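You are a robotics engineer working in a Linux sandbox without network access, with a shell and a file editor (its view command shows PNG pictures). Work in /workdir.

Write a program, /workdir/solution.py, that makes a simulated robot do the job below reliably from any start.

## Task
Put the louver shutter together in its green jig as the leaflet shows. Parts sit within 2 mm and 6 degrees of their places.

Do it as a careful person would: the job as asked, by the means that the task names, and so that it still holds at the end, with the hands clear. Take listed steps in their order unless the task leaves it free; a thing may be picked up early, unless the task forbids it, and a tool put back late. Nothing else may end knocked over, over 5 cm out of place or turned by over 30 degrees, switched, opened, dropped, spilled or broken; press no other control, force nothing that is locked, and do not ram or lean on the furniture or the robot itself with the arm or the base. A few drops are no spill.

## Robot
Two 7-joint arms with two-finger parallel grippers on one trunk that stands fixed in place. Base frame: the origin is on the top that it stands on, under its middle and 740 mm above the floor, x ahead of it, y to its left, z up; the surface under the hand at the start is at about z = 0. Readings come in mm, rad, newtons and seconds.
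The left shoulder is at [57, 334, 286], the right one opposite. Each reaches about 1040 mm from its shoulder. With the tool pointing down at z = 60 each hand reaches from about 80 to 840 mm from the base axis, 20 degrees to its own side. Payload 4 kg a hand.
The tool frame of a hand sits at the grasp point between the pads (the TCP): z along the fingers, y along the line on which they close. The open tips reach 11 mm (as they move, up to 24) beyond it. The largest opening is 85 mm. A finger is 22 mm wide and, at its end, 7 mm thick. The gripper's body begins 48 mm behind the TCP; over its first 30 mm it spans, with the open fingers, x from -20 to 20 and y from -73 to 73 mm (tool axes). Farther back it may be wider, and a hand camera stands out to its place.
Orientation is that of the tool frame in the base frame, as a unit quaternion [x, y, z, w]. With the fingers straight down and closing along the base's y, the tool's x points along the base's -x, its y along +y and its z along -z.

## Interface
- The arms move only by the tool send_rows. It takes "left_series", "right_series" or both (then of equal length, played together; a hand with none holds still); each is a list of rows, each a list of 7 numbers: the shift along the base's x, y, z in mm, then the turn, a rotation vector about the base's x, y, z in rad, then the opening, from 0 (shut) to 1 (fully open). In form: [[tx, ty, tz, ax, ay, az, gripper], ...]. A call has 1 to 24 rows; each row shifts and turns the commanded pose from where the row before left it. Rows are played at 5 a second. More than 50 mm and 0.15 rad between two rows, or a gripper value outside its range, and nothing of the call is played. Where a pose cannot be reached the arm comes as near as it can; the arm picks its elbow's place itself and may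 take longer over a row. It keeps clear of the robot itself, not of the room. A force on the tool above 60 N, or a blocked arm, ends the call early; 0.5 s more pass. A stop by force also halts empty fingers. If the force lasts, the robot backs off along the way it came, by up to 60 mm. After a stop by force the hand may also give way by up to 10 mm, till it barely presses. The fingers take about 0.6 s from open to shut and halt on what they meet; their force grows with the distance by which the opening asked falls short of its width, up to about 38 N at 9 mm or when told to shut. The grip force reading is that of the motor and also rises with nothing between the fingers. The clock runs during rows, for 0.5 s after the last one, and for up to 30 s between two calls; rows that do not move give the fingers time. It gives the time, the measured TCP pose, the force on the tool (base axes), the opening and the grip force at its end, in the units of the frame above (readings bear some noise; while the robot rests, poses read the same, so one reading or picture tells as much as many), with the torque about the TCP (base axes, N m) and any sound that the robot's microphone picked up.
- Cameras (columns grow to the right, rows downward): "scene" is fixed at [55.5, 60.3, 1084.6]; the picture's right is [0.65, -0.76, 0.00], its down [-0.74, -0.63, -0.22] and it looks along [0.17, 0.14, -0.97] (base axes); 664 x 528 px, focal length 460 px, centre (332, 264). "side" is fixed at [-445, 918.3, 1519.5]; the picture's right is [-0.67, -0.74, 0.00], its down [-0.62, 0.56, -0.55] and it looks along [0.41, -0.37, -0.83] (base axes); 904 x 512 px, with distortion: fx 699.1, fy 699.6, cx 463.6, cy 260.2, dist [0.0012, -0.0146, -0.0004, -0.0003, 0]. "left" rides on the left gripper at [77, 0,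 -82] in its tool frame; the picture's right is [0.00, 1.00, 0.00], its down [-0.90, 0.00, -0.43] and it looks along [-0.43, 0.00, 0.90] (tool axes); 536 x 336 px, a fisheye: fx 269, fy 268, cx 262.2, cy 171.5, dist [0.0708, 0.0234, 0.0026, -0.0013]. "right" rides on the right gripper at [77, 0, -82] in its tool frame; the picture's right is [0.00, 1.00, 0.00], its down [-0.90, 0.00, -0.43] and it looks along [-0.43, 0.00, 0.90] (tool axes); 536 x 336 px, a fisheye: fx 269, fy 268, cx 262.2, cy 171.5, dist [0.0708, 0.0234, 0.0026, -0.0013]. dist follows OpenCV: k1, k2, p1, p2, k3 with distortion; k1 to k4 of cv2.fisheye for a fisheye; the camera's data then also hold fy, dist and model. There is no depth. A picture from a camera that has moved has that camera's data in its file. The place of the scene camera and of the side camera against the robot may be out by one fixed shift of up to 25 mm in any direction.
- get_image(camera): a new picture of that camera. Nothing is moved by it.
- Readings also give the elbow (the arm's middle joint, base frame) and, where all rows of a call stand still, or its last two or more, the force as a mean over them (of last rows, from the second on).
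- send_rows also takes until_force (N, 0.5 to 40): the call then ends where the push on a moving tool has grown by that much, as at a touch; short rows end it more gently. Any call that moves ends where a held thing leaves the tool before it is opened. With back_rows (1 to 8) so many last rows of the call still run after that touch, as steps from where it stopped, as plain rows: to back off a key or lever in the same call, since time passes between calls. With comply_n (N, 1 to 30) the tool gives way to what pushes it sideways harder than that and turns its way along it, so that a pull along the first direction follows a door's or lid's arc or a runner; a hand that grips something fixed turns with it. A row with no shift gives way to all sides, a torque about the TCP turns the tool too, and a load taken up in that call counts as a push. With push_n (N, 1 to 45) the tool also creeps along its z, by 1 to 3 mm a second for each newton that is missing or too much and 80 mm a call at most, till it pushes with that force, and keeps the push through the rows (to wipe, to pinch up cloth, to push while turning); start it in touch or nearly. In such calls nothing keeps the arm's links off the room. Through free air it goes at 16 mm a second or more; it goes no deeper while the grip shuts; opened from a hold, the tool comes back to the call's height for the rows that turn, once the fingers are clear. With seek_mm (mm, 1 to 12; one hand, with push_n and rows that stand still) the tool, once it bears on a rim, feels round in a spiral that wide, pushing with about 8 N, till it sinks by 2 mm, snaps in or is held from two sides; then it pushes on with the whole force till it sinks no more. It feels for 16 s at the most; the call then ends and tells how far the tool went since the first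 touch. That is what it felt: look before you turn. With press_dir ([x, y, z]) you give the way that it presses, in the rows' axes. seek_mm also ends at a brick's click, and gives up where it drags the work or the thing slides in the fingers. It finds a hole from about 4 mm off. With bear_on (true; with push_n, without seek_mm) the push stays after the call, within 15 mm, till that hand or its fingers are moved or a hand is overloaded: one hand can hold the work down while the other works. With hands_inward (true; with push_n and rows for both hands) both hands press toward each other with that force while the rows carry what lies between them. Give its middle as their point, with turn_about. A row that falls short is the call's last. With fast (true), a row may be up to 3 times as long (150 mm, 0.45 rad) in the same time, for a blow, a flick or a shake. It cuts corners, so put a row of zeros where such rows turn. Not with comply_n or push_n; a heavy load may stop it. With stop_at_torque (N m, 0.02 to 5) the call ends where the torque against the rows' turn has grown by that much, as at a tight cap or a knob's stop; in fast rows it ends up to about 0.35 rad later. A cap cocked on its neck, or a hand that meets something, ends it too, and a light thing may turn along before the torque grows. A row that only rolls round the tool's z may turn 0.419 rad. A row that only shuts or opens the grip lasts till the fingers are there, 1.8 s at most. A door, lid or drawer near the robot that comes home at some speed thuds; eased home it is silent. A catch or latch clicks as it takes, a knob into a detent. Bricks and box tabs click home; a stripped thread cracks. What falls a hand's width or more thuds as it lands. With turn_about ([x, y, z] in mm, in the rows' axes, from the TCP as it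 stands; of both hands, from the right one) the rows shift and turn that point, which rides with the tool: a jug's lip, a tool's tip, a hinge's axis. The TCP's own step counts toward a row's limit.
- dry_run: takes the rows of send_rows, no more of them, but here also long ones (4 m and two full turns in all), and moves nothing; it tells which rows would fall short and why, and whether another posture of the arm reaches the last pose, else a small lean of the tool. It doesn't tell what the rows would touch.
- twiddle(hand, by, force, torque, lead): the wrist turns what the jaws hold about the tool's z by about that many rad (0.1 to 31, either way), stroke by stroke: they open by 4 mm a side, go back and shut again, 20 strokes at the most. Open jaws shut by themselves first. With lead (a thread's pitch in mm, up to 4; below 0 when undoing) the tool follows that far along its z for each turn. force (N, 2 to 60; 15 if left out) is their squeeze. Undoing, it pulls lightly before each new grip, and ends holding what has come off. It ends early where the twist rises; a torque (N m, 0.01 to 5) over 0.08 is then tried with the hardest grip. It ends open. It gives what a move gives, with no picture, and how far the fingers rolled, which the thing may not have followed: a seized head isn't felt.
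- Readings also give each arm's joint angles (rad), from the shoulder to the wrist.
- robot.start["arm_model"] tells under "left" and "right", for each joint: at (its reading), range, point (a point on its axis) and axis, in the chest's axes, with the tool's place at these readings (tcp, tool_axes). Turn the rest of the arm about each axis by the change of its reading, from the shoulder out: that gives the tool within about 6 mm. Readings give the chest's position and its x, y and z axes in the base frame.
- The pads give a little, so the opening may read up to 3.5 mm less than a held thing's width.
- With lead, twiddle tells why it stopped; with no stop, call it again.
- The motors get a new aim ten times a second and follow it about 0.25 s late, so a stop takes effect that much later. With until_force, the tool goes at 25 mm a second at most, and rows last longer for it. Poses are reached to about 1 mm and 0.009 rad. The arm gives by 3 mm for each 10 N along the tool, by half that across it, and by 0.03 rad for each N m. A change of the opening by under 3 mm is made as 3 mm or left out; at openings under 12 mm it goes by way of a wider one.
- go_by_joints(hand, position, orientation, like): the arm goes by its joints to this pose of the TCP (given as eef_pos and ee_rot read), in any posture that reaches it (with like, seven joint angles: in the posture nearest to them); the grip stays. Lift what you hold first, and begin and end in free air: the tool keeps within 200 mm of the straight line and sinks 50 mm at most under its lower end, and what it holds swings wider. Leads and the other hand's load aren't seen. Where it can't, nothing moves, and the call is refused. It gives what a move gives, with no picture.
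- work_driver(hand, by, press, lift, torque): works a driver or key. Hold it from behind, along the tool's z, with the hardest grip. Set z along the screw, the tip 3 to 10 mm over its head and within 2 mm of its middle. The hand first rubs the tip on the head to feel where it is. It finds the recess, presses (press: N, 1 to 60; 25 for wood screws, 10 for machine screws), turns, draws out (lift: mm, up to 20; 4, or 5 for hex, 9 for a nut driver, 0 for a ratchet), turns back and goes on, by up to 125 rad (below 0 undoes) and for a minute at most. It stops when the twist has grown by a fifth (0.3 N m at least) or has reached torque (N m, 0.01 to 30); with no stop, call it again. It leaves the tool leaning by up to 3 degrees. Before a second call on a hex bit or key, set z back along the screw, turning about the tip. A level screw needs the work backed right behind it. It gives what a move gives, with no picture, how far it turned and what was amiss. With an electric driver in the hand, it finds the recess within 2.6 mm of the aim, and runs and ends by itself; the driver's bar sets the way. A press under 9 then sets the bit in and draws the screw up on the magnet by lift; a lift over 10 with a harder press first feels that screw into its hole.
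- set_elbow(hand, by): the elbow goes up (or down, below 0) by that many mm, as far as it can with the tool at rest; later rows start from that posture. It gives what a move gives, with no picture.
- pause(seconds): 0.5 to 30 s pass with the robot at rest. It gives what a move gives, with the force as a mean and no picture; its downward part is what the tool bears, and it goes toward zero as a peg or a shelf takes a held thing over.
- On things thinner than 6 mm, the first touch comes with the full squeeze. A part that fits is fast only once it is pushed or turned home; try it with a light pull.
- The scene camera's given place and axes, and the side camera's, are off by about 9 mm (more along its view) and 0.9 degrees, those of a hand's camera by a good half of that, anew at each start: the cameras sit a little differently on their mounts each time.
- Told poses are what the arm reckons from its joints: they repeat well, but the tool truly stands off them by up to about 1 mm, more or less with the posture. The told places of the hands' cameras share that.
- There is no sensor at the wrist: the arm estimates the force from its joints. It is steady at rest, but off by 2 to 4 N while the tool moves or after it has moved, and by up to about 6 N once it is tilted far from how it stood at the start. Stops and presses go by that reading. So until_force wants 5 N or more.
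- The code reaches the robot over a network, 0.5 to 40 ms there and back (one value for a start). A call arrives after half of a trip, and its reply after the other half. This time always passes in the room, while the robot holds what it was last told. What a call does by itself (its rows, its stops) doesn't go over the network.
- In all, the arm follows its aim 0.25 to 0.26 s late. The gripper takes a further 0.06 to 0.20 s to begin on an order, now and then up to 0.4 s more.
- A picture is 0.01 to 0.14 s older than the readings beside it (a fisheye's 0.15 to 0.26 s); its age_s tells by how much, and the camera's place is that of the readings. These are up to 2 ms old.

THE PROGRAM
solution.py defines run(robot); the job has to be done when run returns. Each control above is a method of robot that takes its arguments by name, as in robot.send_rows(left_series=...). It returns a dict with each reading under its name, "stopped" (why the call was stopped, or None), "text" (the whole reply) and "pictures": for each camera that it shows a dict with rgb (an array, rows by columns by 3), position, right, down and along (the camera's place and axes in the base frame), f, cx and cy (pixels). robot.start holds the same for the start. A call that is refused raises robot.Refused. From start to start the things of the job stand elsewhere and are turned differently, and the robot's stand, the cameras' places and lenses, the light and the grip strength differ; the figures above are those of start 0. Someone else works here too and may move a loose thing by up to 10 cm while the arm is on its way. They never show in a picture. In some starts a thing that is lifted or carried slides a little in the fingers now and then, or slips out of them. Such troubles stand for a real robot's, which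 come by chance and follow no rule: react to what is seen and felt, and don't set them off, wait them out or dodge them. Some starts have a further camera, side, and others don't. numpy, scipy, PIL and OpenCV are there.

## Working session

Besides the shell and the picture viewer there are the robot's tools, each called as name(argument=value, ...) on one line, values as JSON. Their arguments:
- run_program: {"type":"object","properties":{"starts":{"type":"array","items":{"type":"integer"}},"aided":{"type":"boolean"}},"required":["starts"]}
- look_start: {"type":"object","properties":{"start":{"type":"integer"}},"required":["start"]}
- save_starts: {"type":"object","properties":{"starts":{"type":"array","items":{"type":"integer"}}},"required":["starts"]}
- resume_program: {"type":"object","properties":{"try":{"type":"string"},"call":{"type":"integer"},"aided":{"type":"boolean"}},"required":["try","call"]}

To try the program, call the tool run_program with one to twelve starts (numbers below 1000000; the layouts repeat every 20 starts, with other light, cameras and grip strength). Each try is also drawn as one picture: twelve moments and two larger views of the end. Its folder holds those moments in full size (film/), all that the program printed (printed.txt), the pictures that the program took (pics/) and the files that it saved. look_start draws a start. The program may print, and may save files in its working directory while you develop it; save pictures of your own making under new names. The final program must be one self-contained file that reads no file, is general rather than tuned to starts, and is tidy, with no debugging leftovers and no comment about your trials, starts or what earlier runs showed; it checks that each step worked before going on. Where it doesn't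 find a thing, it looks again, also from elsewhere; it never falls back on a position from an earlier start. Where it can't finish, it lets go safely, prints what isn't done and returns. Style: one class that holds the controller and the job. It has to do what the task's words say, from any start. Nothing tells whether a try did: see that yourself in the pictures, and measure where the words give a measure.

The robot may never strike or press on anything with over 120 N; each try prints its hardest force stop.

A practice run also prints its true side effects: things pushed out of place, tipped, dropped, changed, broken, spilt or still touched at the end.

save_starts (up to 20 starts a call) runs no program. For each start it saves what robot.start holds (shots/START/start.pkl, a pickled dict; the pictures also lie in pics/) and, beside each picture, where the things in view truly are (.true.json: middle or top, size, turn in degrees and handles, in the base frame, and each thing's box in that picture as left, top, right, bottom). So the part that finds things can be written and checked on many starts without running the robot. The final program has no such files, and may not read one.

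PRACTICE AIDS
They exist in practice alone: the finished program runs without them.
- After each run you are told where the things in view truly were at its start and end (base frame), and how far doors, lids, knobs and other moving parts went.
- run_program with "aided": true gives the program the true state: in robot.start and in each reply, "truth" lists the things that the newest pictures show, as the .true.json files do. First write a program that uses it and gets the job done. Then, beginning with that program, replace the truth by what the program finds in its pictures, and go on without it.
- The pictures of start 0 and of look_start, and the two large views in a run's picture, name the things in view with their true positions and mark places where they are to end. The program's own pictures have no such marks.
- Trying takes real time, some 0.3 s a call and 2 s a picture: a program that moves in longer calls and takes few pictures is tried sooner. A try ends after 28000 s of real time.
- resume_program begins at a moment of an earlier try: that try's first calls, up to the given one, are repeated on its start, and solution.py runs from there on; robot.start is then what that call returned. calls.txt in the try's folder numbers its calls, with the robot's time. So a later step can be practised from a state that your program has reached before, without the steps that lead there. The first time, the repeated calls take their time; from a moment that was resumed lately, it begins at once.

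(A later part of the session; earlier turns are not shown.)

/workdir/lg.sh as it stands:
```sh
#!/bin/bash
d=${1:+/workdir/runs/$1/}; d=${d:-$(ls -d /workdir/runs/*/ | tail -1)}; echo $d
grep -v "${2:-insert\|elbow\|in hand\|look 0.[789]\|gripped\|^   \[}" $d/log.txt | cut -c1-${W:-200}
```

run_program(starts=[82,83,84,85,86,87,88,89,90,91,92,93])

```text
start 82: the program ran to its end; ended at 958 s after 643 calls; force stops 0; side effects: none; picture: runs/045_start82/film.png
truly, at the start (base frame, mm): hinge stile middle [336.0, 249.0, 14.0], turned -173.0 degrees; plain stile middle [392.0, 334.0, 14.0], turned 179.0 degrees; shutter rail middle [425.0, -277.0, 14.0], turned -3.0 degrees; cover strip middle [333.0, 390.0, 5.0], turned 2.0 degrees; shutter rail middle [544.0, -366.0, 14.0], turned -153.0 degrees; cover strip middle [324.0, 499.0, 5.0], turned -173.0 degrees; corner peg middle [489.0, -180.0, 19.0], turned 100.0 degrees; corner peg middle [210.0, -32.0, 19.0], turned -62.0 degrees; corner peg middle [482.0, -95.0, 19.0], turned -34.0 degrees; corner peg middle [465.0, 94.0, 19.0], turned -44.0 degrees; louver slat middle [302.0, -226.0, 22.0], turned -90.0 degrees; louver slat middle [302.0, -254.0, 22.0], turned -90.0 degrees; louver slat middle [302.0, -282.0, 22.0], turned -90.0 degrees; louver slat middle [302.0, -310.0, 22.0], turned -90.0 degrees; louver slat middle [302.0, -338.0, 22.0], turned -90.0 degrees; louver slat middle [302.0, -366.0, 22.0], turned -90.0 degrees
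truly, at the end (base frame, mm): hinge stile middle [256.0, 20.0, 26.0], turned -90.0 degrees; plain stile middle [415.0, 20.0, 26.0], turned -90.0 degrees; shutter rail middle [338.0, -110.0, 26.0], turned 90.0 degrees; cover strip middle [415.0, 21.0, 45.0], turned -90.0 degrees; shutter rail middle [336.0, 150.0, 26.0], turned -90.0 degrees; cover strip middle [259.0, 20.0, 45.0], turned 90.0 degrees; corner peg middle [416.0, -110.0, 34.0], turned 144.0 degrees; corner peg middle [259.0, 150.0, 34.0], turned -170.0 degrees; corner peg middle [260.0, -110.0, 34.0], turned -168.0 degrees; corner peg middle [415.0, 150.0, 34.0], turned -11.0 degrees; louver slat middle [338.0, 107.0, 28.0], turned -90.0 degrees; louver slat middle [337.0, 78.0, 28.0], turned -90.0 degrees; louver slat middle [338.0, 49.0, 28.0], turned -90.0 degrees; louver slat middle [338.0, 20.0, 28.0], turned -90.0 degrees; louver slat middle [338.0, -9.0, 28.0], turned -90.0 degrees; louver slat middle [338.0, -38.0, 28.0], turned -90.0 degrees
rail 1: the rail is not where it was
The shutter is together.
calls 643 real 703 cpu 82 robot t 958.1

start 83: the program ran to its end; ended at 974 s after 636 calls; force stops 0; side effects: none; picture: runs/045_start83/film.png
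truly, at the start (base frame, mm): hinge stile middle [335.0, 257.0, 14.0], turned -177.0 degrees; plain stile middle [306.0, 343.0, 14.0], turned 178.0 degrees; shutter rail middle [445.0, -295.0, 14.0], turned 1.0 degrees; cover strip middle [308.0, 415.0, 5.0], turned 1.0 degrees; shutter rail middle [515.0, -327.0, 14.0], turned -3.0 degrees; cover strip middle [330.0, 515.0, 5.0], turned 12.0 degrees; corner peg middle [515.0, 141.0, 19.0], turned -10.0 degrees; corner peg middle [654.0, -231.0, 19.0], turned -62.0 degrees; corner peg middle [507.0, -185.0, 19.0], turned 98.0 degrees; corner peg middle [395.0, -353.0, 19.0], turned 39.0 degrees; louver slat middle [302.0, -226.0, 22.0], turned -90.0 degrees; louver slat middle [302.0, -254.0, 22.0], turned -90.0 degrees; louver slat middle [302.0, -282.0, 22.0], turned -90.0 degrees; louver slat middle [302.0, -310.0, 22.0], turned -90.0 degrees; louver slat middle [302.0, -338.0, 22.0], turned -90.0 degrees; louver slat middle [302.0, -366.0, 22.0], turned -90.0 degrees
truly, at the end (base frame, mm): hinge stile middle [256.0, 20.0, 26.0], turned -90.0 degrees; plain stile middle [415.0, 20.0, 26.0], turned -90.0 degrees; shutter rail middle [338.0, 149.0, 26.0], turned -90.0 degrees; cover strip middle [416.0, 19.0, 45.0], turned -90.0 degrees; shutter rail middle [338.0, -111.0, 26.0], turned -90.0 degrees; cover strip middle [260.0, 20.0, 45.0], turned -90.0 degrees; corner peg middle [259.0, 150.0, 34.0], turned 57.0 degrees; corner peg middle [260.0, -110.0, 34.0], turned 123.0 degrees; corner peg middle [416.0, -111.0, 34.0], turned 123.0 degrees; louver slat middle [337.0, 106.0, 28.0], turned -90.0 degrees; louver slat middle [337.0, 77.0, 28.0], turned -90.0 degrees; louver slat middle [338.0, 48.0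, 28.0], turned -90.0 degrees; louver slat middle [338.0, 19.0, 28.0], turned -90.0 degrees; louver slat middle [338.0, -10.0, 28.0], turned -90.0 degrees; louver slat middle [338.0, -39.0, 28.0], turned -90.0 degrees; louver slat middle [337.0, -68.0, 28.0], turned -90.0 degrees
rail 1: the rail did not come up: stopped in row 4 (right hand): the held thing left the tool; the c
cover 1: it is not in its place
The shutter is together.
calls 636 real 704 cpu 90 robot t 974.4

start 84: the program ran to its end; ended at 1209 s after 743 calls; force stops 0; side effects: none; picture: runs/045_start84/film.png
truly, at the start (base frame, mm): hinge stile middle [301.0, 343.0, 14.0], turned 175.0 degrees; plain stile middle [330.0, 412.0, 14.0], turned -179.0 degrees; shutter rail middle [370.0, -267.0, 14.0], turned -4.0 degrees; cover strip middle [268.0, 518.0, 5.0], turned -3.0 degrees; shutter rail middle [515.0, -271.0, 14.0], turned -177.0 degrees; cover strip middle [315.0, 591.0, 5.0], turned -2.0 degrees; corner peg middle [193.0, -77.0, 19.0], turned -52.0 degrees; corner peg middle [430.0, 165.0, 5.0], turned -90.0 degrees; corner peg middle [507.0, -129.0, 19.0], turned 65.0 degrees; corner peg middle [426.0, -86.0, 19.0], turned -100.0 degrees; louver slat middle [252.0, -126.0, 22.0], turned -90.0 degrees; louver slat middle [252.0, -154.0, 22.0], turned -90.0 degrees; louver slat middle [252.0, -182.0, 22.0], turned -90.0 degrees; louver slat middle [252.0, -210.0, 22.0], turned -90.0 degrees; louver slat middle [252.0, -238.0, 22.0], turned -90.0 degrees; louver slat middle [252.0, -266.0, 22.0], turned -90.0 degrees
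truly, at the end (base frame, mm): hinge stile middle [206.0, 120.0, 26.0], turned -90.0 degrees; plain stile middle [365.0, 120.0, 26.0], turned -90.0 degrees; shutter rail middle [288.0, 250.0, 26.0], turned 90.0 degrees; cover strip middle [365.0, 120.0, 45.0], turned -90.0 degrees; shutter rail middle [288.0, -10.0, 26.0], turned 90.0 degrees; cover strip middle [209.0, 120.0, 45.0], turned -90.0 degrees; corner peg middle [209.0, 250.0, 34.0], turned -123.0 degrees; corner peg middle [366.0, -10.0, 34.0], turned -101.0 degrees; corner peg middle [365.0, 250.0, 34.0], turned 12.0 degrees; corner peg middle [209.0, -10.0, 34.0], turned -124.0 degrees; louver slat middle [288.0, 206.0, 28.0], turned -90.0 degrees; louver slat middle [288.0, 177.0, 28.0], turned -90.0 degrees; louver slat middle [288.0, 148.0, 28.0], turned -90.0 degrees; louver slat middle [288.0, 119.0, 28.0], turned -90.0 degrees; louver slat middle [288.0, 90.0, 28.0], turned -90.0 degrees; louver slat middle [288.0, 61.0, 28.0], turned -90.0 degrees
rail 1: the left hand did not get through: stopped in row 6 (left hand): the held thing left the too
slat 6: no slat is to be seen
The shutter is together.
calls 743 real 818 cpu 134 robot t 1208.8

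start 85: the program ran to its end; ended at 940 s after 645 calls; force stops 0; side effects: none; picture: runs/045_start85/film.png
truly, at the start (base frame, mm): hinge stile middle [325.0, 350.0, 14.0], turned 174.0 degrees; plain stile middle [343.0, 426.0, 14.0], turned 177.0 degrees; shutter rail middle [277.0, -367.0, 14.0], turned -101.0 degrees; cover strip middle [348.0, 532.0, 5.0], turned -16.0 degrees; shutter rail middle [580.0, -274.0, 14.0], turned -158.0 degrees; cover strip middle [295.0, 646.0, 5.0], turned -175.0 degrees; corner peg middle [459.0, -106.0, 19.0], turned 66.0 degrees; corner peg middle [298.0, -95.0, 19.0], turned 28.0 degrees; corner peg middle [414.0, 16.0, 19.0], turned 29.0 degrees; corner peg middle [464.0, 246.0, 19.0], turned -88.0 degrees; louver slat middle [252.0, -126.0, 22.0], turned -90.0 degrees; louver slat middle [252.0, -154.0, 22.0], turned -90.0 degrees; louver slat middle [252.0, -182.0, 22.0], turned -90.0 degrees; louver slat middle [252.0, -210.0, 22.0], turned -90.0 degrees; louver slat middle [252.0, -238.0, 22.0], turned -90.0 degrees; louver slat middle [252.0, -266.0, 22.0], turned -90.0 degrees
truly, at the end (base frame, mm): hinge stile middle [206.0, 120.0, 26.0], turned -90.0 degrees; plain stile middle [365.0, 120.0, 26.0], turned -90.0 degrees; shutter rail middle [287.0, -10.0, 26.0], turned -90.0 degrees; cover strip middle [365.0, 121.0, 45.0], turned -90.0 degrees; shutter rail middle [287.0, 250.0, 26.0], turned -90.0 degrees; cover strip middle [209.0, 120.0, 45.0], turned 90.0 degrees; corner peg middle [365.0, -10.0, 34.0], turned 101.0 degrees; corner peg middle [209.0, -11.0, 34.0], turned 32.0 degrees; corner peg middle [209.0, 250.0, 34.0], turned 124.0 degrees; corner peg middle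 [365.0, 251.0, 34.0], turned -79.0 degrees; louver slat middle [287.0, 207.0, 28.0], turned -90.0 degrees; louver slat middle [288.0, 178.0, 28.0], turned -90.0 degrees; louver slat middle [288.0, 149.0, 28.0], turned -90.0 degrees; louver slat middle [288.0, 120.0, 28.0], turned -90.0 degrees; louver slat middle [287.0, 91.0, 28.0], turned -90.0 degrees; louver slat middle [288.0, 62.0, 28.0], turned -90.0 degrees
The shutter is together.
calls 645 real 725 cpu 79 robot t 940.2

start 86: the program ran to its end; ended at 896 s after 612 calls; force stops 0; side effects: none; picture: runs/045_start86/film.png
truly, at the start (base frame, mm): hinge stile middle [339.0, 154.0, 14.0], turned -180.0 degrees; plain stile middle [303.0, 237.0, 14.0], turned 179.0 degrees; shutter rail middle [423.0, -413.0, 14.0], turned 1.0 degrees; cover strip middle [271.0, 446.0, 5.0], turned -169.0 degrees; shutter rail middle [501.0, -398.0, 14.0], turned 4.0 degrees; cover strip middle [558.0, 330.0, 5.0], turned -10.0 degrees; corner peg middle [512.0, -50.0, 19.0], turned -48.0 degrees; corner peg middle [484.0, 39.0, 19.0], turned 82.0 degrees; corner peg middle [392.0, -287.0, 19.0], turned 70.0 degrees; corner peg middle [530.0, 40.0, 19.0], turned -82.0 degrees; louver slat middle [302.0, -326.0, 22.0], turned -90.0 degrees; louver slat middle [302.0, -354.0, 22.0], turned -90.0 degrees; louver slat middle [302.0, -382.0, 22.0], turned -90.0 degrees; louver slat middle [302.0, -410.0, 22.0], turned -90.0 degrees; louver slat middle [302.0, -438.0, 22.0], turned -90.0 degrees; louver slat middle [302.0, -466.0, 22.0], turned -90.0 degrees
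truly, at the end (base frame, mm): hinge stile middle [256.0, -80.0, 26.0], turned -90.0 degrees; plain stile middle [416.0, -80.0, 26.0], turned -90.0 degrees; shutter rail middle [338.0, 50.0, 26.0], turned 90.0 degrees; cover strip middle [258.0, -80.0, 45.0], turned 90.0 degrees; shutter rail middle [337.0, -210.0, 26.0], turned 90.0 degrees; cover strip middle [415.0, -80.0, 45.0], turned -90.0 degrees; corner peg middle [415.0, -210.0, 34.0], turned -78.0 degrees; corner peg middle [259.0, 50.0, 34.0], turned 56.0 degrees; corner peg middle [259.0, -210.0, 34.0], turned 79.0 degrees; corner peg middle [415.0, 50.0, 34.0], turned -56.0 degrees; louver slat middle [338.0, 6.0, 28.0], turned -90.0 degrees; louver slat middle [338.0, -23.0, 28.0], turned -90.0 degrees; louver slat middle [338.0, -52.0, 28.0], turned -90.0 degrees; louver slat middle [337.0, -81.0, 28.0], turned -90.0 degrees; louver slat middle [338.0, -110.0, 28.0], turned -90.0 degrees; louver slat middle [338.0, -139.0, 28.0], turned -90.0 degrees
The shutter is together.
calls 612 real 670 cpu 75 robot t 895.8

start 87: the program ran to its end; ended at 889 s after 604 calls; force stops 0; side effects: none; picture: runs/045_start87/film.png
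truly, at the start (base frame, mm): hinge stile middle [240.0, 230.0, 14.0], turned -169.0 degrees; plain stile middle [338.0, 316.0, 14.0], turned 180.0 degrees; shutter rail middle [432.0, -308.0, 14.0], turned 1.0 degrees; cover strip middle [470.0, 389.0, 5.0], turned 6.0 degrees; shutter rail middle [503.0, -351.0, 14.0], turned -1.0 degrees; cover strip middle [439.0, 493.0, 5.0], turned 10.0 degrees; corner peg middle [469.0, 29.0, 19.0], turned -77.0 degrees; corner peg middle [518.0, 109.0, 19.0], turned -77.0 degrees; corner peg middle [453.0, -184.0, 19.0], turned 112.0 degrees; corner peg middle [630.0, -310.0, 19.0], turned 146.0 degrees; louver slat middle [302.0, -226.0, 22.0], turned -90.0 degrees; louver slat middle [302.0, -254.0, 22.0], turned -90.0 degrees; louver slat middle [302.0, -282.0, 22.0], turned -90.0 degrees; louver slat middle [302.0, -310.0, 22.0], turned -90.0 degrees; louver slat middle [302.0, -338.0, 22.0], turned -90.0 degrees; louver slat middle [302.0, -366.0, 22.0], turned -90.0 degrees
truly, at the end (base frame, mm): hinge stile middle [256.0, 20.0, 26.0], turned -90.0 degrees; plain stile middle [415.0, 20.0, 26.0], turned -90.0 degrees; shutter rail middle [337.0, 150.0, 26.0], turned -90.0 degrees; cover strip middle [416.0, 20.0, 45.0], turned -89.0 degrees; shutter rail middle [338.0, -110.0, 26.0], turned 90.0 degrees; cover strip middle [259.0, 21.0, 45.0], turned -89.0 degrees; corner peg middle [258.0, 150.0, 34.0], turned -32.0 degrees; corner peg middle [415.0, 150.0, 34.0], turned -33.0 degrees; corner peg middle [259.0, -110.0, 34.0], turned 56.0 degrees; corner peg middle [416.0, -110.0, 34.0], turned -146.0 degrees; louver slat middle [337.0, 106.0, 28.0], turned -90.0 degrees; louver slat middle [338.0, 77.0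, 28.0], turned -90.0 degrees; louver slat middle [338.0, 48.0, 28.0], turned -90.0 degrees; louver slat middle [338.0, 19.0, 28.0], turned -90.0 degrees; louver slat middle [338.0, -10.0, 28.0], turned -90.0 degrees; louver slat middle [338.0, -39.0, 28.0], turned -90.0 degrees
The shutter is together.
calls 604 real 666 cpu 75 robot t 888.9

start 88: the program ran to its end; ended at 963 s after 655 calls; force stops 0; side effects: none; picture: runs/045_start88/film.png
truly, at the start (base frame, mm): hinge stile middle [362.0, 149.0, 14.0], turned -173.0 degrees; plain stile middle [268.0, 232.0, 14.0], turned 179.0 degrees; shutter rail middle [415.0, -384.0, 14.0], turned -5.0 degrees; cover strip middle [377.0, 290.0, 5.0], turned 0.0 degrees; shutter rail middle [560.0, -411.0, 14.0], turned 169.0 degrees; cover strip middle [301.0, 385.0, 5.0], turned 172.0 degrees; corner peg middle [482.0, 214.0, 19.0], turned -24.0 degrees; corner peg middle [462.0, -91.0, 19.0], turned -33.0 degrees; corner peg middle [210.0, -229.0, 19.0], turned 158.0 degrees; corner peg middle [465.0, -135.0, 19.0], turned -6.0 degrees; louver slat middle [302.0, -326.0, 22.0], turned -90.0 degrees; louver slat middle [302.0, -354.0, 22.0], turned -90.0 degrees; louver slat middle [302.0, -382.0, 22.0], turned -90.0 degrees; louver slat middle [302.0, -410.0, 22.0], turned -90.0 degrees; louver slat middle [302.0, -438.0, 22.0], turned -90.0 degrees; louver slat middle [302.0, -466.0, 22.0], turned -90.0 degrees
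truly, at the end (base frame, mm): hinge stile middle [256.0, -80.0, 26.0], turned -90.0 degrees; plain stile middle [416.0, -80.0, 26.0], turned -90.0 degrees; shutter rail middle [337.0, 50.0, 26.0], turned 90.0 degrees; cover strip middle [415.0, -81.0, 45.0], turned -90.0 degrees; shutter rail middle [337.0, -210.0, 26.0], turned 90.0 degrees; cover strip middle [259.0, -79.0, 45.0], turned 90.0 degrees; corner peg middle [415.0, 50.0, 34.0], turned -79.0 degrees; corner peg middle [259.0, 50.0, 34.0], turned -33.0 degrees; corner peg middle [259.0, -210.0, 34.0], turned 55.0 degrees; corner peg middle [416.0, -210.0, 34.0], turned -101.0 degrees; louver slat middle [337.0, 6.0, 28.0], turned -90.0 degrees; louver slat middle [338.0, -23.0, 28.0], turned -90.0 degrees; louver slat middle [338.0, -52.0, 28.0], turned -90.0 degrees; louver slat middle [337.0, -81.0, 28.0], turned -90.0 degrees; louver slat middle [337.0, -110.0, 28.0], turned -90.0 degrees; louver slat middle [338.0, -139.0, 28.0], turned -90.0 degrees
The shutter is together.
calls 655 real 711 cpu 75 robot t 962.9

start 89: the program ran to its end; ended at 988 s after 655 calls; force stops 0; side effects: none; picture: runs/045_start89/film.png
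truly, at the start (base frame, mm): hinge stile middle [338.0, 385.0, 14.0], turned -178.0 degrees; plain stile middle [366.0, 469.0, 14.0], turned 175.0 degrees; shutter rail middle [430.0, -127.0, 14.0], turned 5.0 degrees; cover strip middle [308.0, 572.0, 5.0], turned 3.0 degrees; shutter rail middle [514.0, -182.0, 14.0], turned 1.0 degrees; cover strip middle [456.0, 641.0, 5.0], turned 5.0 degrees; corner peg middle [512.0, -34.0, 19.0], turned 132.0 degrees; corner peg middle [653.0, -71.0, 19.0], turned -27.0 degrees; corner peg middle [566.0, -178.0, 19.0], turned -16.0 degrees; corner peg middle [195.0, 26.0, 19.0], turned -59.0 degrees; louver slat middle [302.0, -76.0, 22.0], turned -90.0 degrees; louver slat middle [302.0, -104.0, 22.0], turned -90.0 degrees; louver slat middle [302.0, -132.0, 22.0], turned -90.0 degrees; louver slat middle [302.0, -160.0, 22.0], turned -90.0 degrees; louver slat middle [302.0, -188.0, 22.0], turned -90.0 degrees; louver slat middle [302.0, -216.0, 22.0], turned -90.0 degrees
truly, at the end (base frame, mm): hinge stile middle [256.0, 171.0, 26.0], turned -90.0 degrees; plain stile middle [415.0, 170.0, 26.0], turned -90.0 degrees; shutter rail middle [336.0, 300.0, 26.0], turned 90.0 degrees; cover strip middle [415.0, 170.0, 45.0], turned -89.0 degrees; shutter rail middle [337.0, 40.0, 26.0], turned -90.0 degrees; cover strip middle [259.0, 170.0, 45.0], turned -89.0 degrees; corner peg middle [259.0, 40.0, 34.0], turned 169.0 degrees; corner peg middle [415.0, 300.0, 34.0], turned -33.0 degrees; corner peg middle [415.0, 40.0, 34.0], turned -57.0 degrees; corner peg middle [258.0, 301.0, 34.0], turned 12.0 degrees; louver slat middle [337.0, 257.0, 28.0], turned -90.0 degrees; louver slat middle [338.0, 228.0, 28.0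], turned -90.0 degrees; louver slat middle [336.0, 199.0, 28.0], turned -90.0 degrees; louver slat middle [337.0, 170.0, 28.0], turned -90.0 degrees; louver slat middle [337.0, 141.0, 28.0], turned -90.0 degrees; louver slat middle [338.0, 112.0, 28.0], turned -90.0 degrees
rail 2: the right hand did not get through: stopped in row 1 (right hand): the held thing left the t
The shutter is together.
calls 655 real 711 cpu 82 robot t 988.0

start 90: the program ran to its end; ended at 1094 s after 739 calls; force stops 0; side effects: none; picture: runs/045_start90/film.png
truly, at the start (base frame, mm): hinge stile middle [377.0, 255.0, 14.0], turned -180.0 degrees; plain stile middle [404.0, 327.0, 14.0], turned -176.0 degrees; shutter rail middle [414.0, -325.0, 14.0], turned 5.0 degrees; cover strip middle [377.0, 390.0, 5.0], turned 0.0 degrees; shutter rail middle [616.0, -295.0, 14.0], turned 47.0 degrees; cover strip middle [267.0, 510.0, 5.0], turned -10.0 degrees; corner peg middle [344.0, 200.0, 19.0], turned 132.0 degrees; corner peg middle [489.0, 76.0, 19.0], turned -99.0 degrees; corner peg middle [483.0, 103.0, 5.0], turned -91.0 degrees; corner peg middle [511.0, 122.0, 19.0], turned -14.0 degrees; louver slat middle [302.0, -226.0, 22.0], turned -90.0 degrees; louver slat middle [302.0, -254.0, 22.0], turned -90.0 degrees; louver slat middle [302.0, -282.0, 22.0], turned -90.0 degrees; louver slat middle [302.0, -310.0, 22.0], turned -90.0 degrees; louver slat middle [302.0, -338.0, 22.0], turned -90.0 degrees; louver slat middle [302.0, -366.0, 22.0], turned -90.0 degrees
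truly, at the end (base frame, mm): hinge stile middle [256.0, 20.0, 26.0], turned -90.0 degrees; plain stile middle [415.0, 20.0, 26.0], turned -90.0 degrees; shutter rail middle [338.0, 150.0, 26.0], turned 90.0 degrees; cover strip middle [416.0, 21.0, 45.0], turned -90.0 degrees; shutter rail middle [337.0, -110.0, 26.0], turned 90.0 degrees; cover strip middle [259.0, 20.0, 45.0], turned -90.0 degrees; corner peg middle [259.0, 150.0, 34.0], turned 79.0 degrees; corner peg middle [259.0, -110.0, 34.0], turned -124.0 degrees; corner peg middle [415.0, -110.0, 34.0], turned -146.0 degrees; corner peg middle [415.0, 150.0, 34.0], turned 11.0 degrees; louver slat middle [338.0, 107.0, 28.0], turned -90.0 degrees; louver slat middle [338.0, 78.0, 28.0], turned -90.0 degrees; louver slat middle [336.0, 49.0, 28.0], turned -90.0 degrees; louver slat middle [337.0, 20.0, 28.0], turned -90.0 degrees; louver slat middle [338.0, -9.0, 28.0], turned -90.0 degrees; louver slat middle [338.0, -38.0, 28.0], turned -90.0 degrees
rail 2: the right hand did not get through: stopped in row 5 (right hand): the held thing left the t
peg 4: the fingers did not get the peg
The shutter is together.
calls 739 real 766 cpu 89 robot t 1094.0

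start 91: the program ran to its end; ended at 1046 s after 703 calls; force stops 0; side effects: none; picture: runs/045_start91/film.png
truly, at the start (base frame, mm): hinge stile middle [247.0, 180.0, 14.0], turned -178.0 degrees; plain stile middle [258.0, 258.0, 14.0], turned -172.0 degrees; shutter rail middle [378.0, -437.0, 14.0], turned 167.0 degrees; cover strip middle [271.0, 338.0, 5.0], turned -180.0 degrees; shutter rail middle [561.0, -377.0, 14.0], turned 41.0 degrees; cover strip middle [372.0, 431.0, 5.0], turned -11.0 degrees; corner peg middle [452.0, -35.0, 19.0], turned 83.0 degrees; corner peg middle [418.0, 27.0, 19.0], turned -56.0 degrees; corner peg middle [446.0, 25.0, 19.0], turned -162.0 degrees; corner peg middle [93.0, -75.0, 19.0], turned -176.0 degrees; louver slat middle [252.0, -276.0, 22.0], turned -90.0 degrees; louver slat middle [252.0, -304.0, 22.0], turned -90.0 degrees; louver slat middle [252.0, -332.0, 22.0], turned -90.0 degrees; louver slat middle [252.0, -360.0, 22.0], turned -90.0 degrees; louver slat middle [252.0, -388.0, 22.0], turned -90.0 degrees; louver slat middle [252.0, -416.0, 22.0], turned -90.0 degrees
truly, at the end (base frame, mm): hinge stile middle [206.0, -30.0, 26.0], turned -90.0 degrees; plain stile middle [365.0, -30.0, 26.0], turned -90.0 degrees; shutter rail middle [288.0, -160.0, 26.0], turned -90.0 degrees; cover strip middle [365.0, -31.0, 45.0], turned 90.0 degrees; shutter rail middle [288.0, 100.0, 26.0], turned 90.0 degrees; cover strip middle [210.0, -30.0, 45.0], turned -90.0 degrees; corner peg middle [210.0, -161.0, 34.0], turned 34.0 degrees; corner peg middle [365.0, 100.0, 34.0], turned -33.0 degrees; corner peg middle [365.0, -161.0, 34.0], turned 146.0 degrees; corner peg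 middle [209.0, 100.0, 34.0], turned -101.0 degrees; louver slat middle [288.0, 56.0, 28.0], turned -90.0 degrees; louver slat middle [287.0, 27.0, 28.0], turned -90.0 degrees; louver slat middle [288.0, -2.0, 28.0], turned -90.0 degrees; louver slat middle [288.0, -31.0, 28.0], turned -90.0 degrees; louver slat middle [288.0, -60.0, 28.0], turned -90.0 degrees; louver slat middle [288.0, -89.0, 28.0], turned -90.0 degrees
slat 2: it does not go in
The shutter is together.
calls 703 real 750 cpu 84 robot t 1046.3

start 92: the program ran to its end; ended at 1043 s after 673 calls; force stops 0; side effects: none; picture: runs/045_start92/film.png
truly, at the start (base frame, mm): hinge stile middle [351.0, 442.0, 14.0], turned -177.0 degrees; plain stile middle [344.0, 512.0, 14.0], turned -178.0 degrees; shutter rail middle [431.0, -93.0, 14.0], turned -7.0 degrees; cover strip middle [379.0, 577.0, 5.0], turned 1.0 degrees; shutter rail middle [504.0, -110.0, 14.0], turned 0.0 degrees; cover strip middle [352.0, 671.0, 5.0], turned 165.0 degrees; corner peg middle [469.0, 185.0, 5.0], turned 31.0 degrees; corner peg middle [573.0, -62.0, 19.0], turned 64.0 degrees; corner peg middle [494.0, 299.0, 19.0], turned 81.0 degrees; corner peg middle [512.0, 26.0, 19.0], turned 116.0 degrees; louver slat middle [302.0, -26.0, 22.0], turned -90.0 degrees; louver slat middle [302.0, -54.0, 22.0], turned -90.0 degrees; louver slat middle [302.0, -82.0, 22.0], turned -90.0 degrees; louver slat middle [302.0, -110.0, 22.0], turned -90.0 degrees; louver slat middle [302.0, -138.0, 22.0], turned -90.0 degrees; louver slat middle [302.0, -166.0, 22.0], turned -90.0 degrees
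truly, at the end (base frame, mm): hinge stile middle [256.0, 220.0, 26.0], turned -90.0 degrees; plain stile middle [415.0, 220.0, 26.0], turned -90.0 degrees; shutter rail middle [338.0, 350.0, 26.0], turned 90.0 degrees; cover strip middle [415.0, 220.0, 45.0], turned -90.0 degrees; shutter rail middle [338.0, 90.0, 26.0], turned -90.0 degrees; cover strip middle [259.0, 220.0, 45.0], turned 90.0 degrees; corner peg middle [415.0, 89.0, 34.0], turned 57.0 degrees; corner peg middle [415.0, 350.0, 34.0], turned -168.0 degrees; corner peg middle [259.0, 349.0, 34.0], turned 124.0 degrees; corner peg middle [259.0, 90.0, 34.0], turned 101.0 degrees; louver slat middle [338.0, 306.0, 28.0], turned -90.0 degrees; louver slat middle [338.0, 277.0, 28.0], turned -90.0 degrees; louver slat middle [338.0, 248.0, 28.0], turned -90.0 degrees; louver slat middle [338.0, 219.0, 28.0], turned -90.0 degrees; louver slat middle [337.0, 190.0, 28.0], turned -90.0 degrees; louver slat middle [337.0, 161.0, 28.0], turned -90.0 degrees
peg 4: the peg had to be pushed free
The shutter is together.
calls 673 real 736 cpu 90 robot t 1042.8

start 93: the program ran to its end; ended at 936 s after 643 calls; force stops 0; side effects: none; picture: runs/045_start93/film.png
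truly, at the start (base frame, mm): hinge stile middle [435.0, 271.0, 14.0], turned 180.0 degrees; plain stile middle [377.0, 325.0, 14.0], turned -180.0 degrees; shutter rail middle [428.0, -465.0, 14.0], turned 4.0 degrees; cover strip middle [358.0, 399.0, 5.0], turned 5.0 degrees; shutter rail middle [501.0, -300.0, 14.0], turned 5.0 degrees; cover strip middle [283.0, 480.0, 5.0], turned -178.0 degrees; corner peg middle [488.0, 117.0, 19.0], turned -47.0 degrees; corner peg middle [656.0, -258.0, 19.0], turned 135.0 degrees; corner peg middle [378.0, -179.0, 19.0], turned -79.0 degrees; corner peg middle [423.0, -284.0, 19.0], turned 31.0 degrees; louver slat middle [302.0, -226.0, 22.0], turned -90.0 degrees; louver slat middle [302.0, -254.0, 22.0], turned -90.0 degrees; louver slat middle [302.0, -282.0, 22.0], turned -90.0 degrees; louver slat middle [302.0, -310.0, 22.0], turned -90.0 degrees; louver slat middle [302.0, -338.0, 22.0], turned -90.0 degrees; louver slat middle [302.0, -366.0, 22.0], turned -90.0 degrees
truly, at the end (base frame, mm): hinge stile middle [256.0, 20.0, 26.0], turned -90.0 degrees; plain stile middle [415.0, 20.0, 26.0], turned -90.0 degrees; shutter rail middle [337.0, -110.0, 26.0], turned 89.0 degrees; cover strip middle [415.0, 19.0, 45.0], turned -90.0 degrees; shutter rail middle [337.0, 150.0, 26.0], turned 90.0 degrees; cover strip middle [259.0, 21.0, 45.0], turned 90.0 degrees; corner peg middle [259.0, 151.0, 34.0], turned -33.0 degrees; corner peg middle [416.0, -111.0, 34.0], turned -147.0 degrees; corner peg middle [259.0, -110.0, 34.0], turned -79.0 degrees; corner peg middle [415.0, 150.0, 34.0], turned 169.0 degrees; louver slat middle [338.0, 107.0, 28.0], turned -90.0 degrees; louver slat middle [338.0, 78.0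, 28.0], turned -90.0 degrees; louver slat middle [337.0, 49.0, 28.0], turned -90.0 degrees; louver slat middle [338.0, 20.0, 28.0], turned -90.0 degrees; louver slat middle [338.0, -9.0, 28.0], turned -90.0 degrees; louver slat middle [337.0, -38.0, 28.0], turned -90.0 degrees
The shutter is together.
calls 643 real 676 cpu 76 robot t 936.2
```

```bash
cd /workdir; ./lg.sh 045_start83 'elbow\|look 0.[789]\|gripped\|cross' | awk '/^peg 1/,/^slat 1/' | cut -c1-180;  ./lg.sh 045_start83 'elbow\|look 0.[789]\|gripped\|cross' | awk '/^cover 1 call/,0' | cut -c1-180; ls runs/045_start83/film | head -30
```

```text
peg 1 call 210 right cost 0.5 0.4 grip (0.0 0.0 26.4 | 180.0 0.0 -60.0) 19.7  cpu 0.6
  in hand 0.74 (-1.1 0.1 0.6 | 0.8 0.1 0.0) 10.1 
  askew [0.2 0.4]
  insert (0.2 0.4 37.3 | -0.1 0.1 -0.0) -> (-0.1 -0.0 28.2 | -0.1 0.1 -0.0) [1.2, -1.4, 2.3]
  insert (-0.1 -0.0 28.2 | -0.1 0.1 -0.0) -> (0.1 -0.0 15.5 | -0.1 0.1 -0.0) [1.2, -0.6, 0.1]
  insert (0.3 0.4 15.5 | -0.1 0.1 -0.0) -> (0.2 0.7 7.1 | -0.0 -0.0 -0.0) [0.1, 0.8, 1.2]
  press -0.8 [-1.2, -4.9, 19.3] 
  askew [0.7 1. ]
peg 2 call 233 right cost 0.9 0.0 grip (3.2 -5.5 28.4 | 180.0 15.0 -60.0) 19.7  cpu 1.1
  in hand 0.75 (-1.0 -0.3 0.4 | 1.1 -0.8 0.1) 10.1 
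  askew [0.7 0.1]
  insert (-0.1 -0.5 37.9 | -0.3 0.2 -0.0) -> (0.3 0.4 27.7 | -0.3 0.2 -0.0) [0.6, 0.6, -0.1]
  insert (0.1 0.1 27.3 | -0.3 0.2 -0.0) -> (0.2 -0.0 15.5 | -0.3 0.2 -0.0) [2.0, 1.0, 0.3]
  insert (-0.1 0.3 15.9 | -0.3 0.2 -0.0) -> (0.1 0.2 6.4 | -0.3 0.2 -0.0) [-0.6, 2.0, 0.0]
  press -1.0 [-3.2, -0.7, 26.4] 
  askew [0.3 0. ]
peg 3 call 256 right cost 0.9 0.0 grip (-4.5 -4.5 28.4 | 180.0 15.0 -135.0) 19.7  cpu 0.9
  in hand 0.84 (-0.3 0.8 1.0 | 1.1 -0.6 0.1) 9.7 
  askew [-0.   0.1]
  insert (-0.4 0.0 36.9 | -0.2 -0.1 -0.0) -> (-0.9 -0.7 27.5 | -0.2 -0.1 -0.0) [0.3, -1.3, 0.1]
  insert (0.2 0.4 27.5 | -0.2 -0.1 -0.0) -> (0.1 0.5 15.8 | -0.2 -0.1 -0.0) [0.9, 0.1, 1.4]
  insert (0.1 -0.3 16.0 | -0.2 -0.1 -0.0) -> (0.1 0.1 6.3 | -0.2 -0.1 -0.0) [2.4, -0.4, 1.4]
  press -0.9 [0.3, -3.7, 15.2] 
  askew [ 0.2 -0.6]
peg 4 call 284 right cost 0.9 0.0 grip (3.2 -5.5 28.4 | 180.0 15.0 -60.0) 19.7  cpu 0.7
  in hand 0.76 (-1.3 -0.3 1.6 | 1.3 -0.3 0.1) 10.1 
  askew [-0.2  0.2]
  insert (-0.4 0.1 39.3 | 0.2 0.0 0.1) -> (-0.1 -0.1 27.0 | 0.0 0.1 0.2) [0.5, -0.6, 0.0]
  insert (-0.1 -0.1 27.0 | 0.0 0.1 0.2) -> (0.2 -0.3 15.9 | 0.0 0.1 0.2) [1.6, -1.5, -1.4]
  insert (-0.0 -0.1 15.9 | 0.0 0.1 0.2) -> (0.2 -0.1 7.2 | 0.0 0.1 0.2) [2.1, -0.6, -0.8]
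  press -1.0 [-1.8, -2.1, 18.6] 
slat 1 call 304 right cost 0.2 0.1 grip (8.3 -0.0 26.6 | 180.0 20.0 -0.0) 15.6  cpu 0.1
cover 1 call 527 left cost 1.1 0.1 grip (59.8 0.0 22.5 | 180.0 12.0 -0.0) 44  cpu 0.2
  in hand 0.91 (0.2 -0.0 0.0 | 0.0 0.3 -0.1) 34.0 
  insert (-0.1 -0.6 21.1 | -0.3 2.8 0.2) -> (0.1 -0.3 10.7 | -0.3 2.8 0.2) [-0.4, 0.4, 1.8]
  insert (0.4 -0.3 10.8 | -0.2 1.4 0.3) -> (0.2 0.0 7.6 | -0.2 1.4 0.2) [1.6, 1.0, 1.9]
  insert (-0.0 -2.0 7.3 | -0.1 0.9 0.7) -> (-0.0 -2.0 7.2 | -0.2 1.0 0.7) [3.0, 0.2, 2.4]
  insert (0.2 2.0 7.3 | 0.0 1.0 -0.8) -> (0.2 1.9 7.1 | 0.0 1.0 -0.8) [-1.8, 0.0, 1.0]
  insert (-0.0 -0.2 5.9 | -0.1 -0.2 0.2) -> (-0.3 0.1 0.7 | 0.1 -0.0 0.1) [1.1, 0.2, 4.0]
  in hand 0.92 (0.2 -0.2 -0.3 | 0.0 -0.1 0.2) 34.0 
  centred [-0.2  0.8] [-0.3  0.5] [ 0.5 -1.6] [1.2, -1.4, 3.9]
  confirm 0.93 (1.5 0.6 1.0 | 0.0 0.1 0.4) [1.  1.2] 
cover 1: it is not in its place
MISHAP at call 568 left (416.9 -39.9 99.8 | 179.8 0.1 -89.8) {'cover'}
  stray cover [] [(0.67, '(417.0 18.0 45.4 | -1.4 -0.3 -89.7)')]
  flat 0.66 (416.9 17.9 45.6 | -0.0 -0.0 -89.7)
  stray cover [56, 28, 20, 19, 11] [(0.69, '(416.9 18.0 45.6 | -0.5 -0.2 -89.7)'), (0.6, '(417.1 19.6 51.8 | 22.6 -0.4 -89.6)')]
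  flat 0.68 (416.9 17.9 45.6 | -0.0 -0.0 -89.7)
  adopted 
cover 2 call 593 left cost 0.8 0.1 grip (59.8 0.0 22.5 | 180.0 12.0 -0.0) 44  cpu 0.1
  in hand 0.91 (-0.1 0.1 1.2 | 0.0 0.2 -0.2) 34.0 
  insert (0.2 -0.6 22.4 | -0.3 2.9 0.2) -> (0.0 -1.0 11.0 | -0.3 2.9 0.2) [-1.0, -0.2, 1.9]
  insert (0.6 -0.1 10.7 | 0.0 1.2 0.2) -> (1.2 0.2 7.5 | 0.0 1.2 0.2) [0.5, 0.4, 1.6]
  insert (-0.1 -1.8 7.3 | 0.0 1.1 0.8) -> (-0.2 -1.8 7.3 | 0.0 1.1 0.8) [2.4, 0.2, 0.7]
  insert (-0.1 2.1 7.8 | -0.3 1.1 -0.6) -> (-0.4 2.2 7.0 | -0.3 1.3 -0.6) [-2.0, -0.8, 2.4]
  insert (0.5 0.1 6.7 | 0.1 -0.3 0.1) -> (-0.2 -0.3 0.2 | -0.0 0.0 0.2) [-0.5, -1.9, 4.2]
  in hand 0.88 (-0.1 0.2 0.3 | -0.0 0.1 0.2) 34.0 
  centred [-0.3  0.1] [-0.3  0.1] [ 0.2 -0.7] [-0.6, -1.9, 4.5]
  confirm 0.93 (0.4 0.4 0.9 | -0.0 0.2 0.3) [1.3 1.5] 
The shutter is together.
calls 636 real 704 cpu 90 robot t 974.4
00_0s.png
01_31s.png
02_70s.png
03_105s.png
04_177s.png
05_222s.png
06_320s.png
07_401s.png
08_554s.png
09_682s.png
10_886s.png
11_974s.png
```

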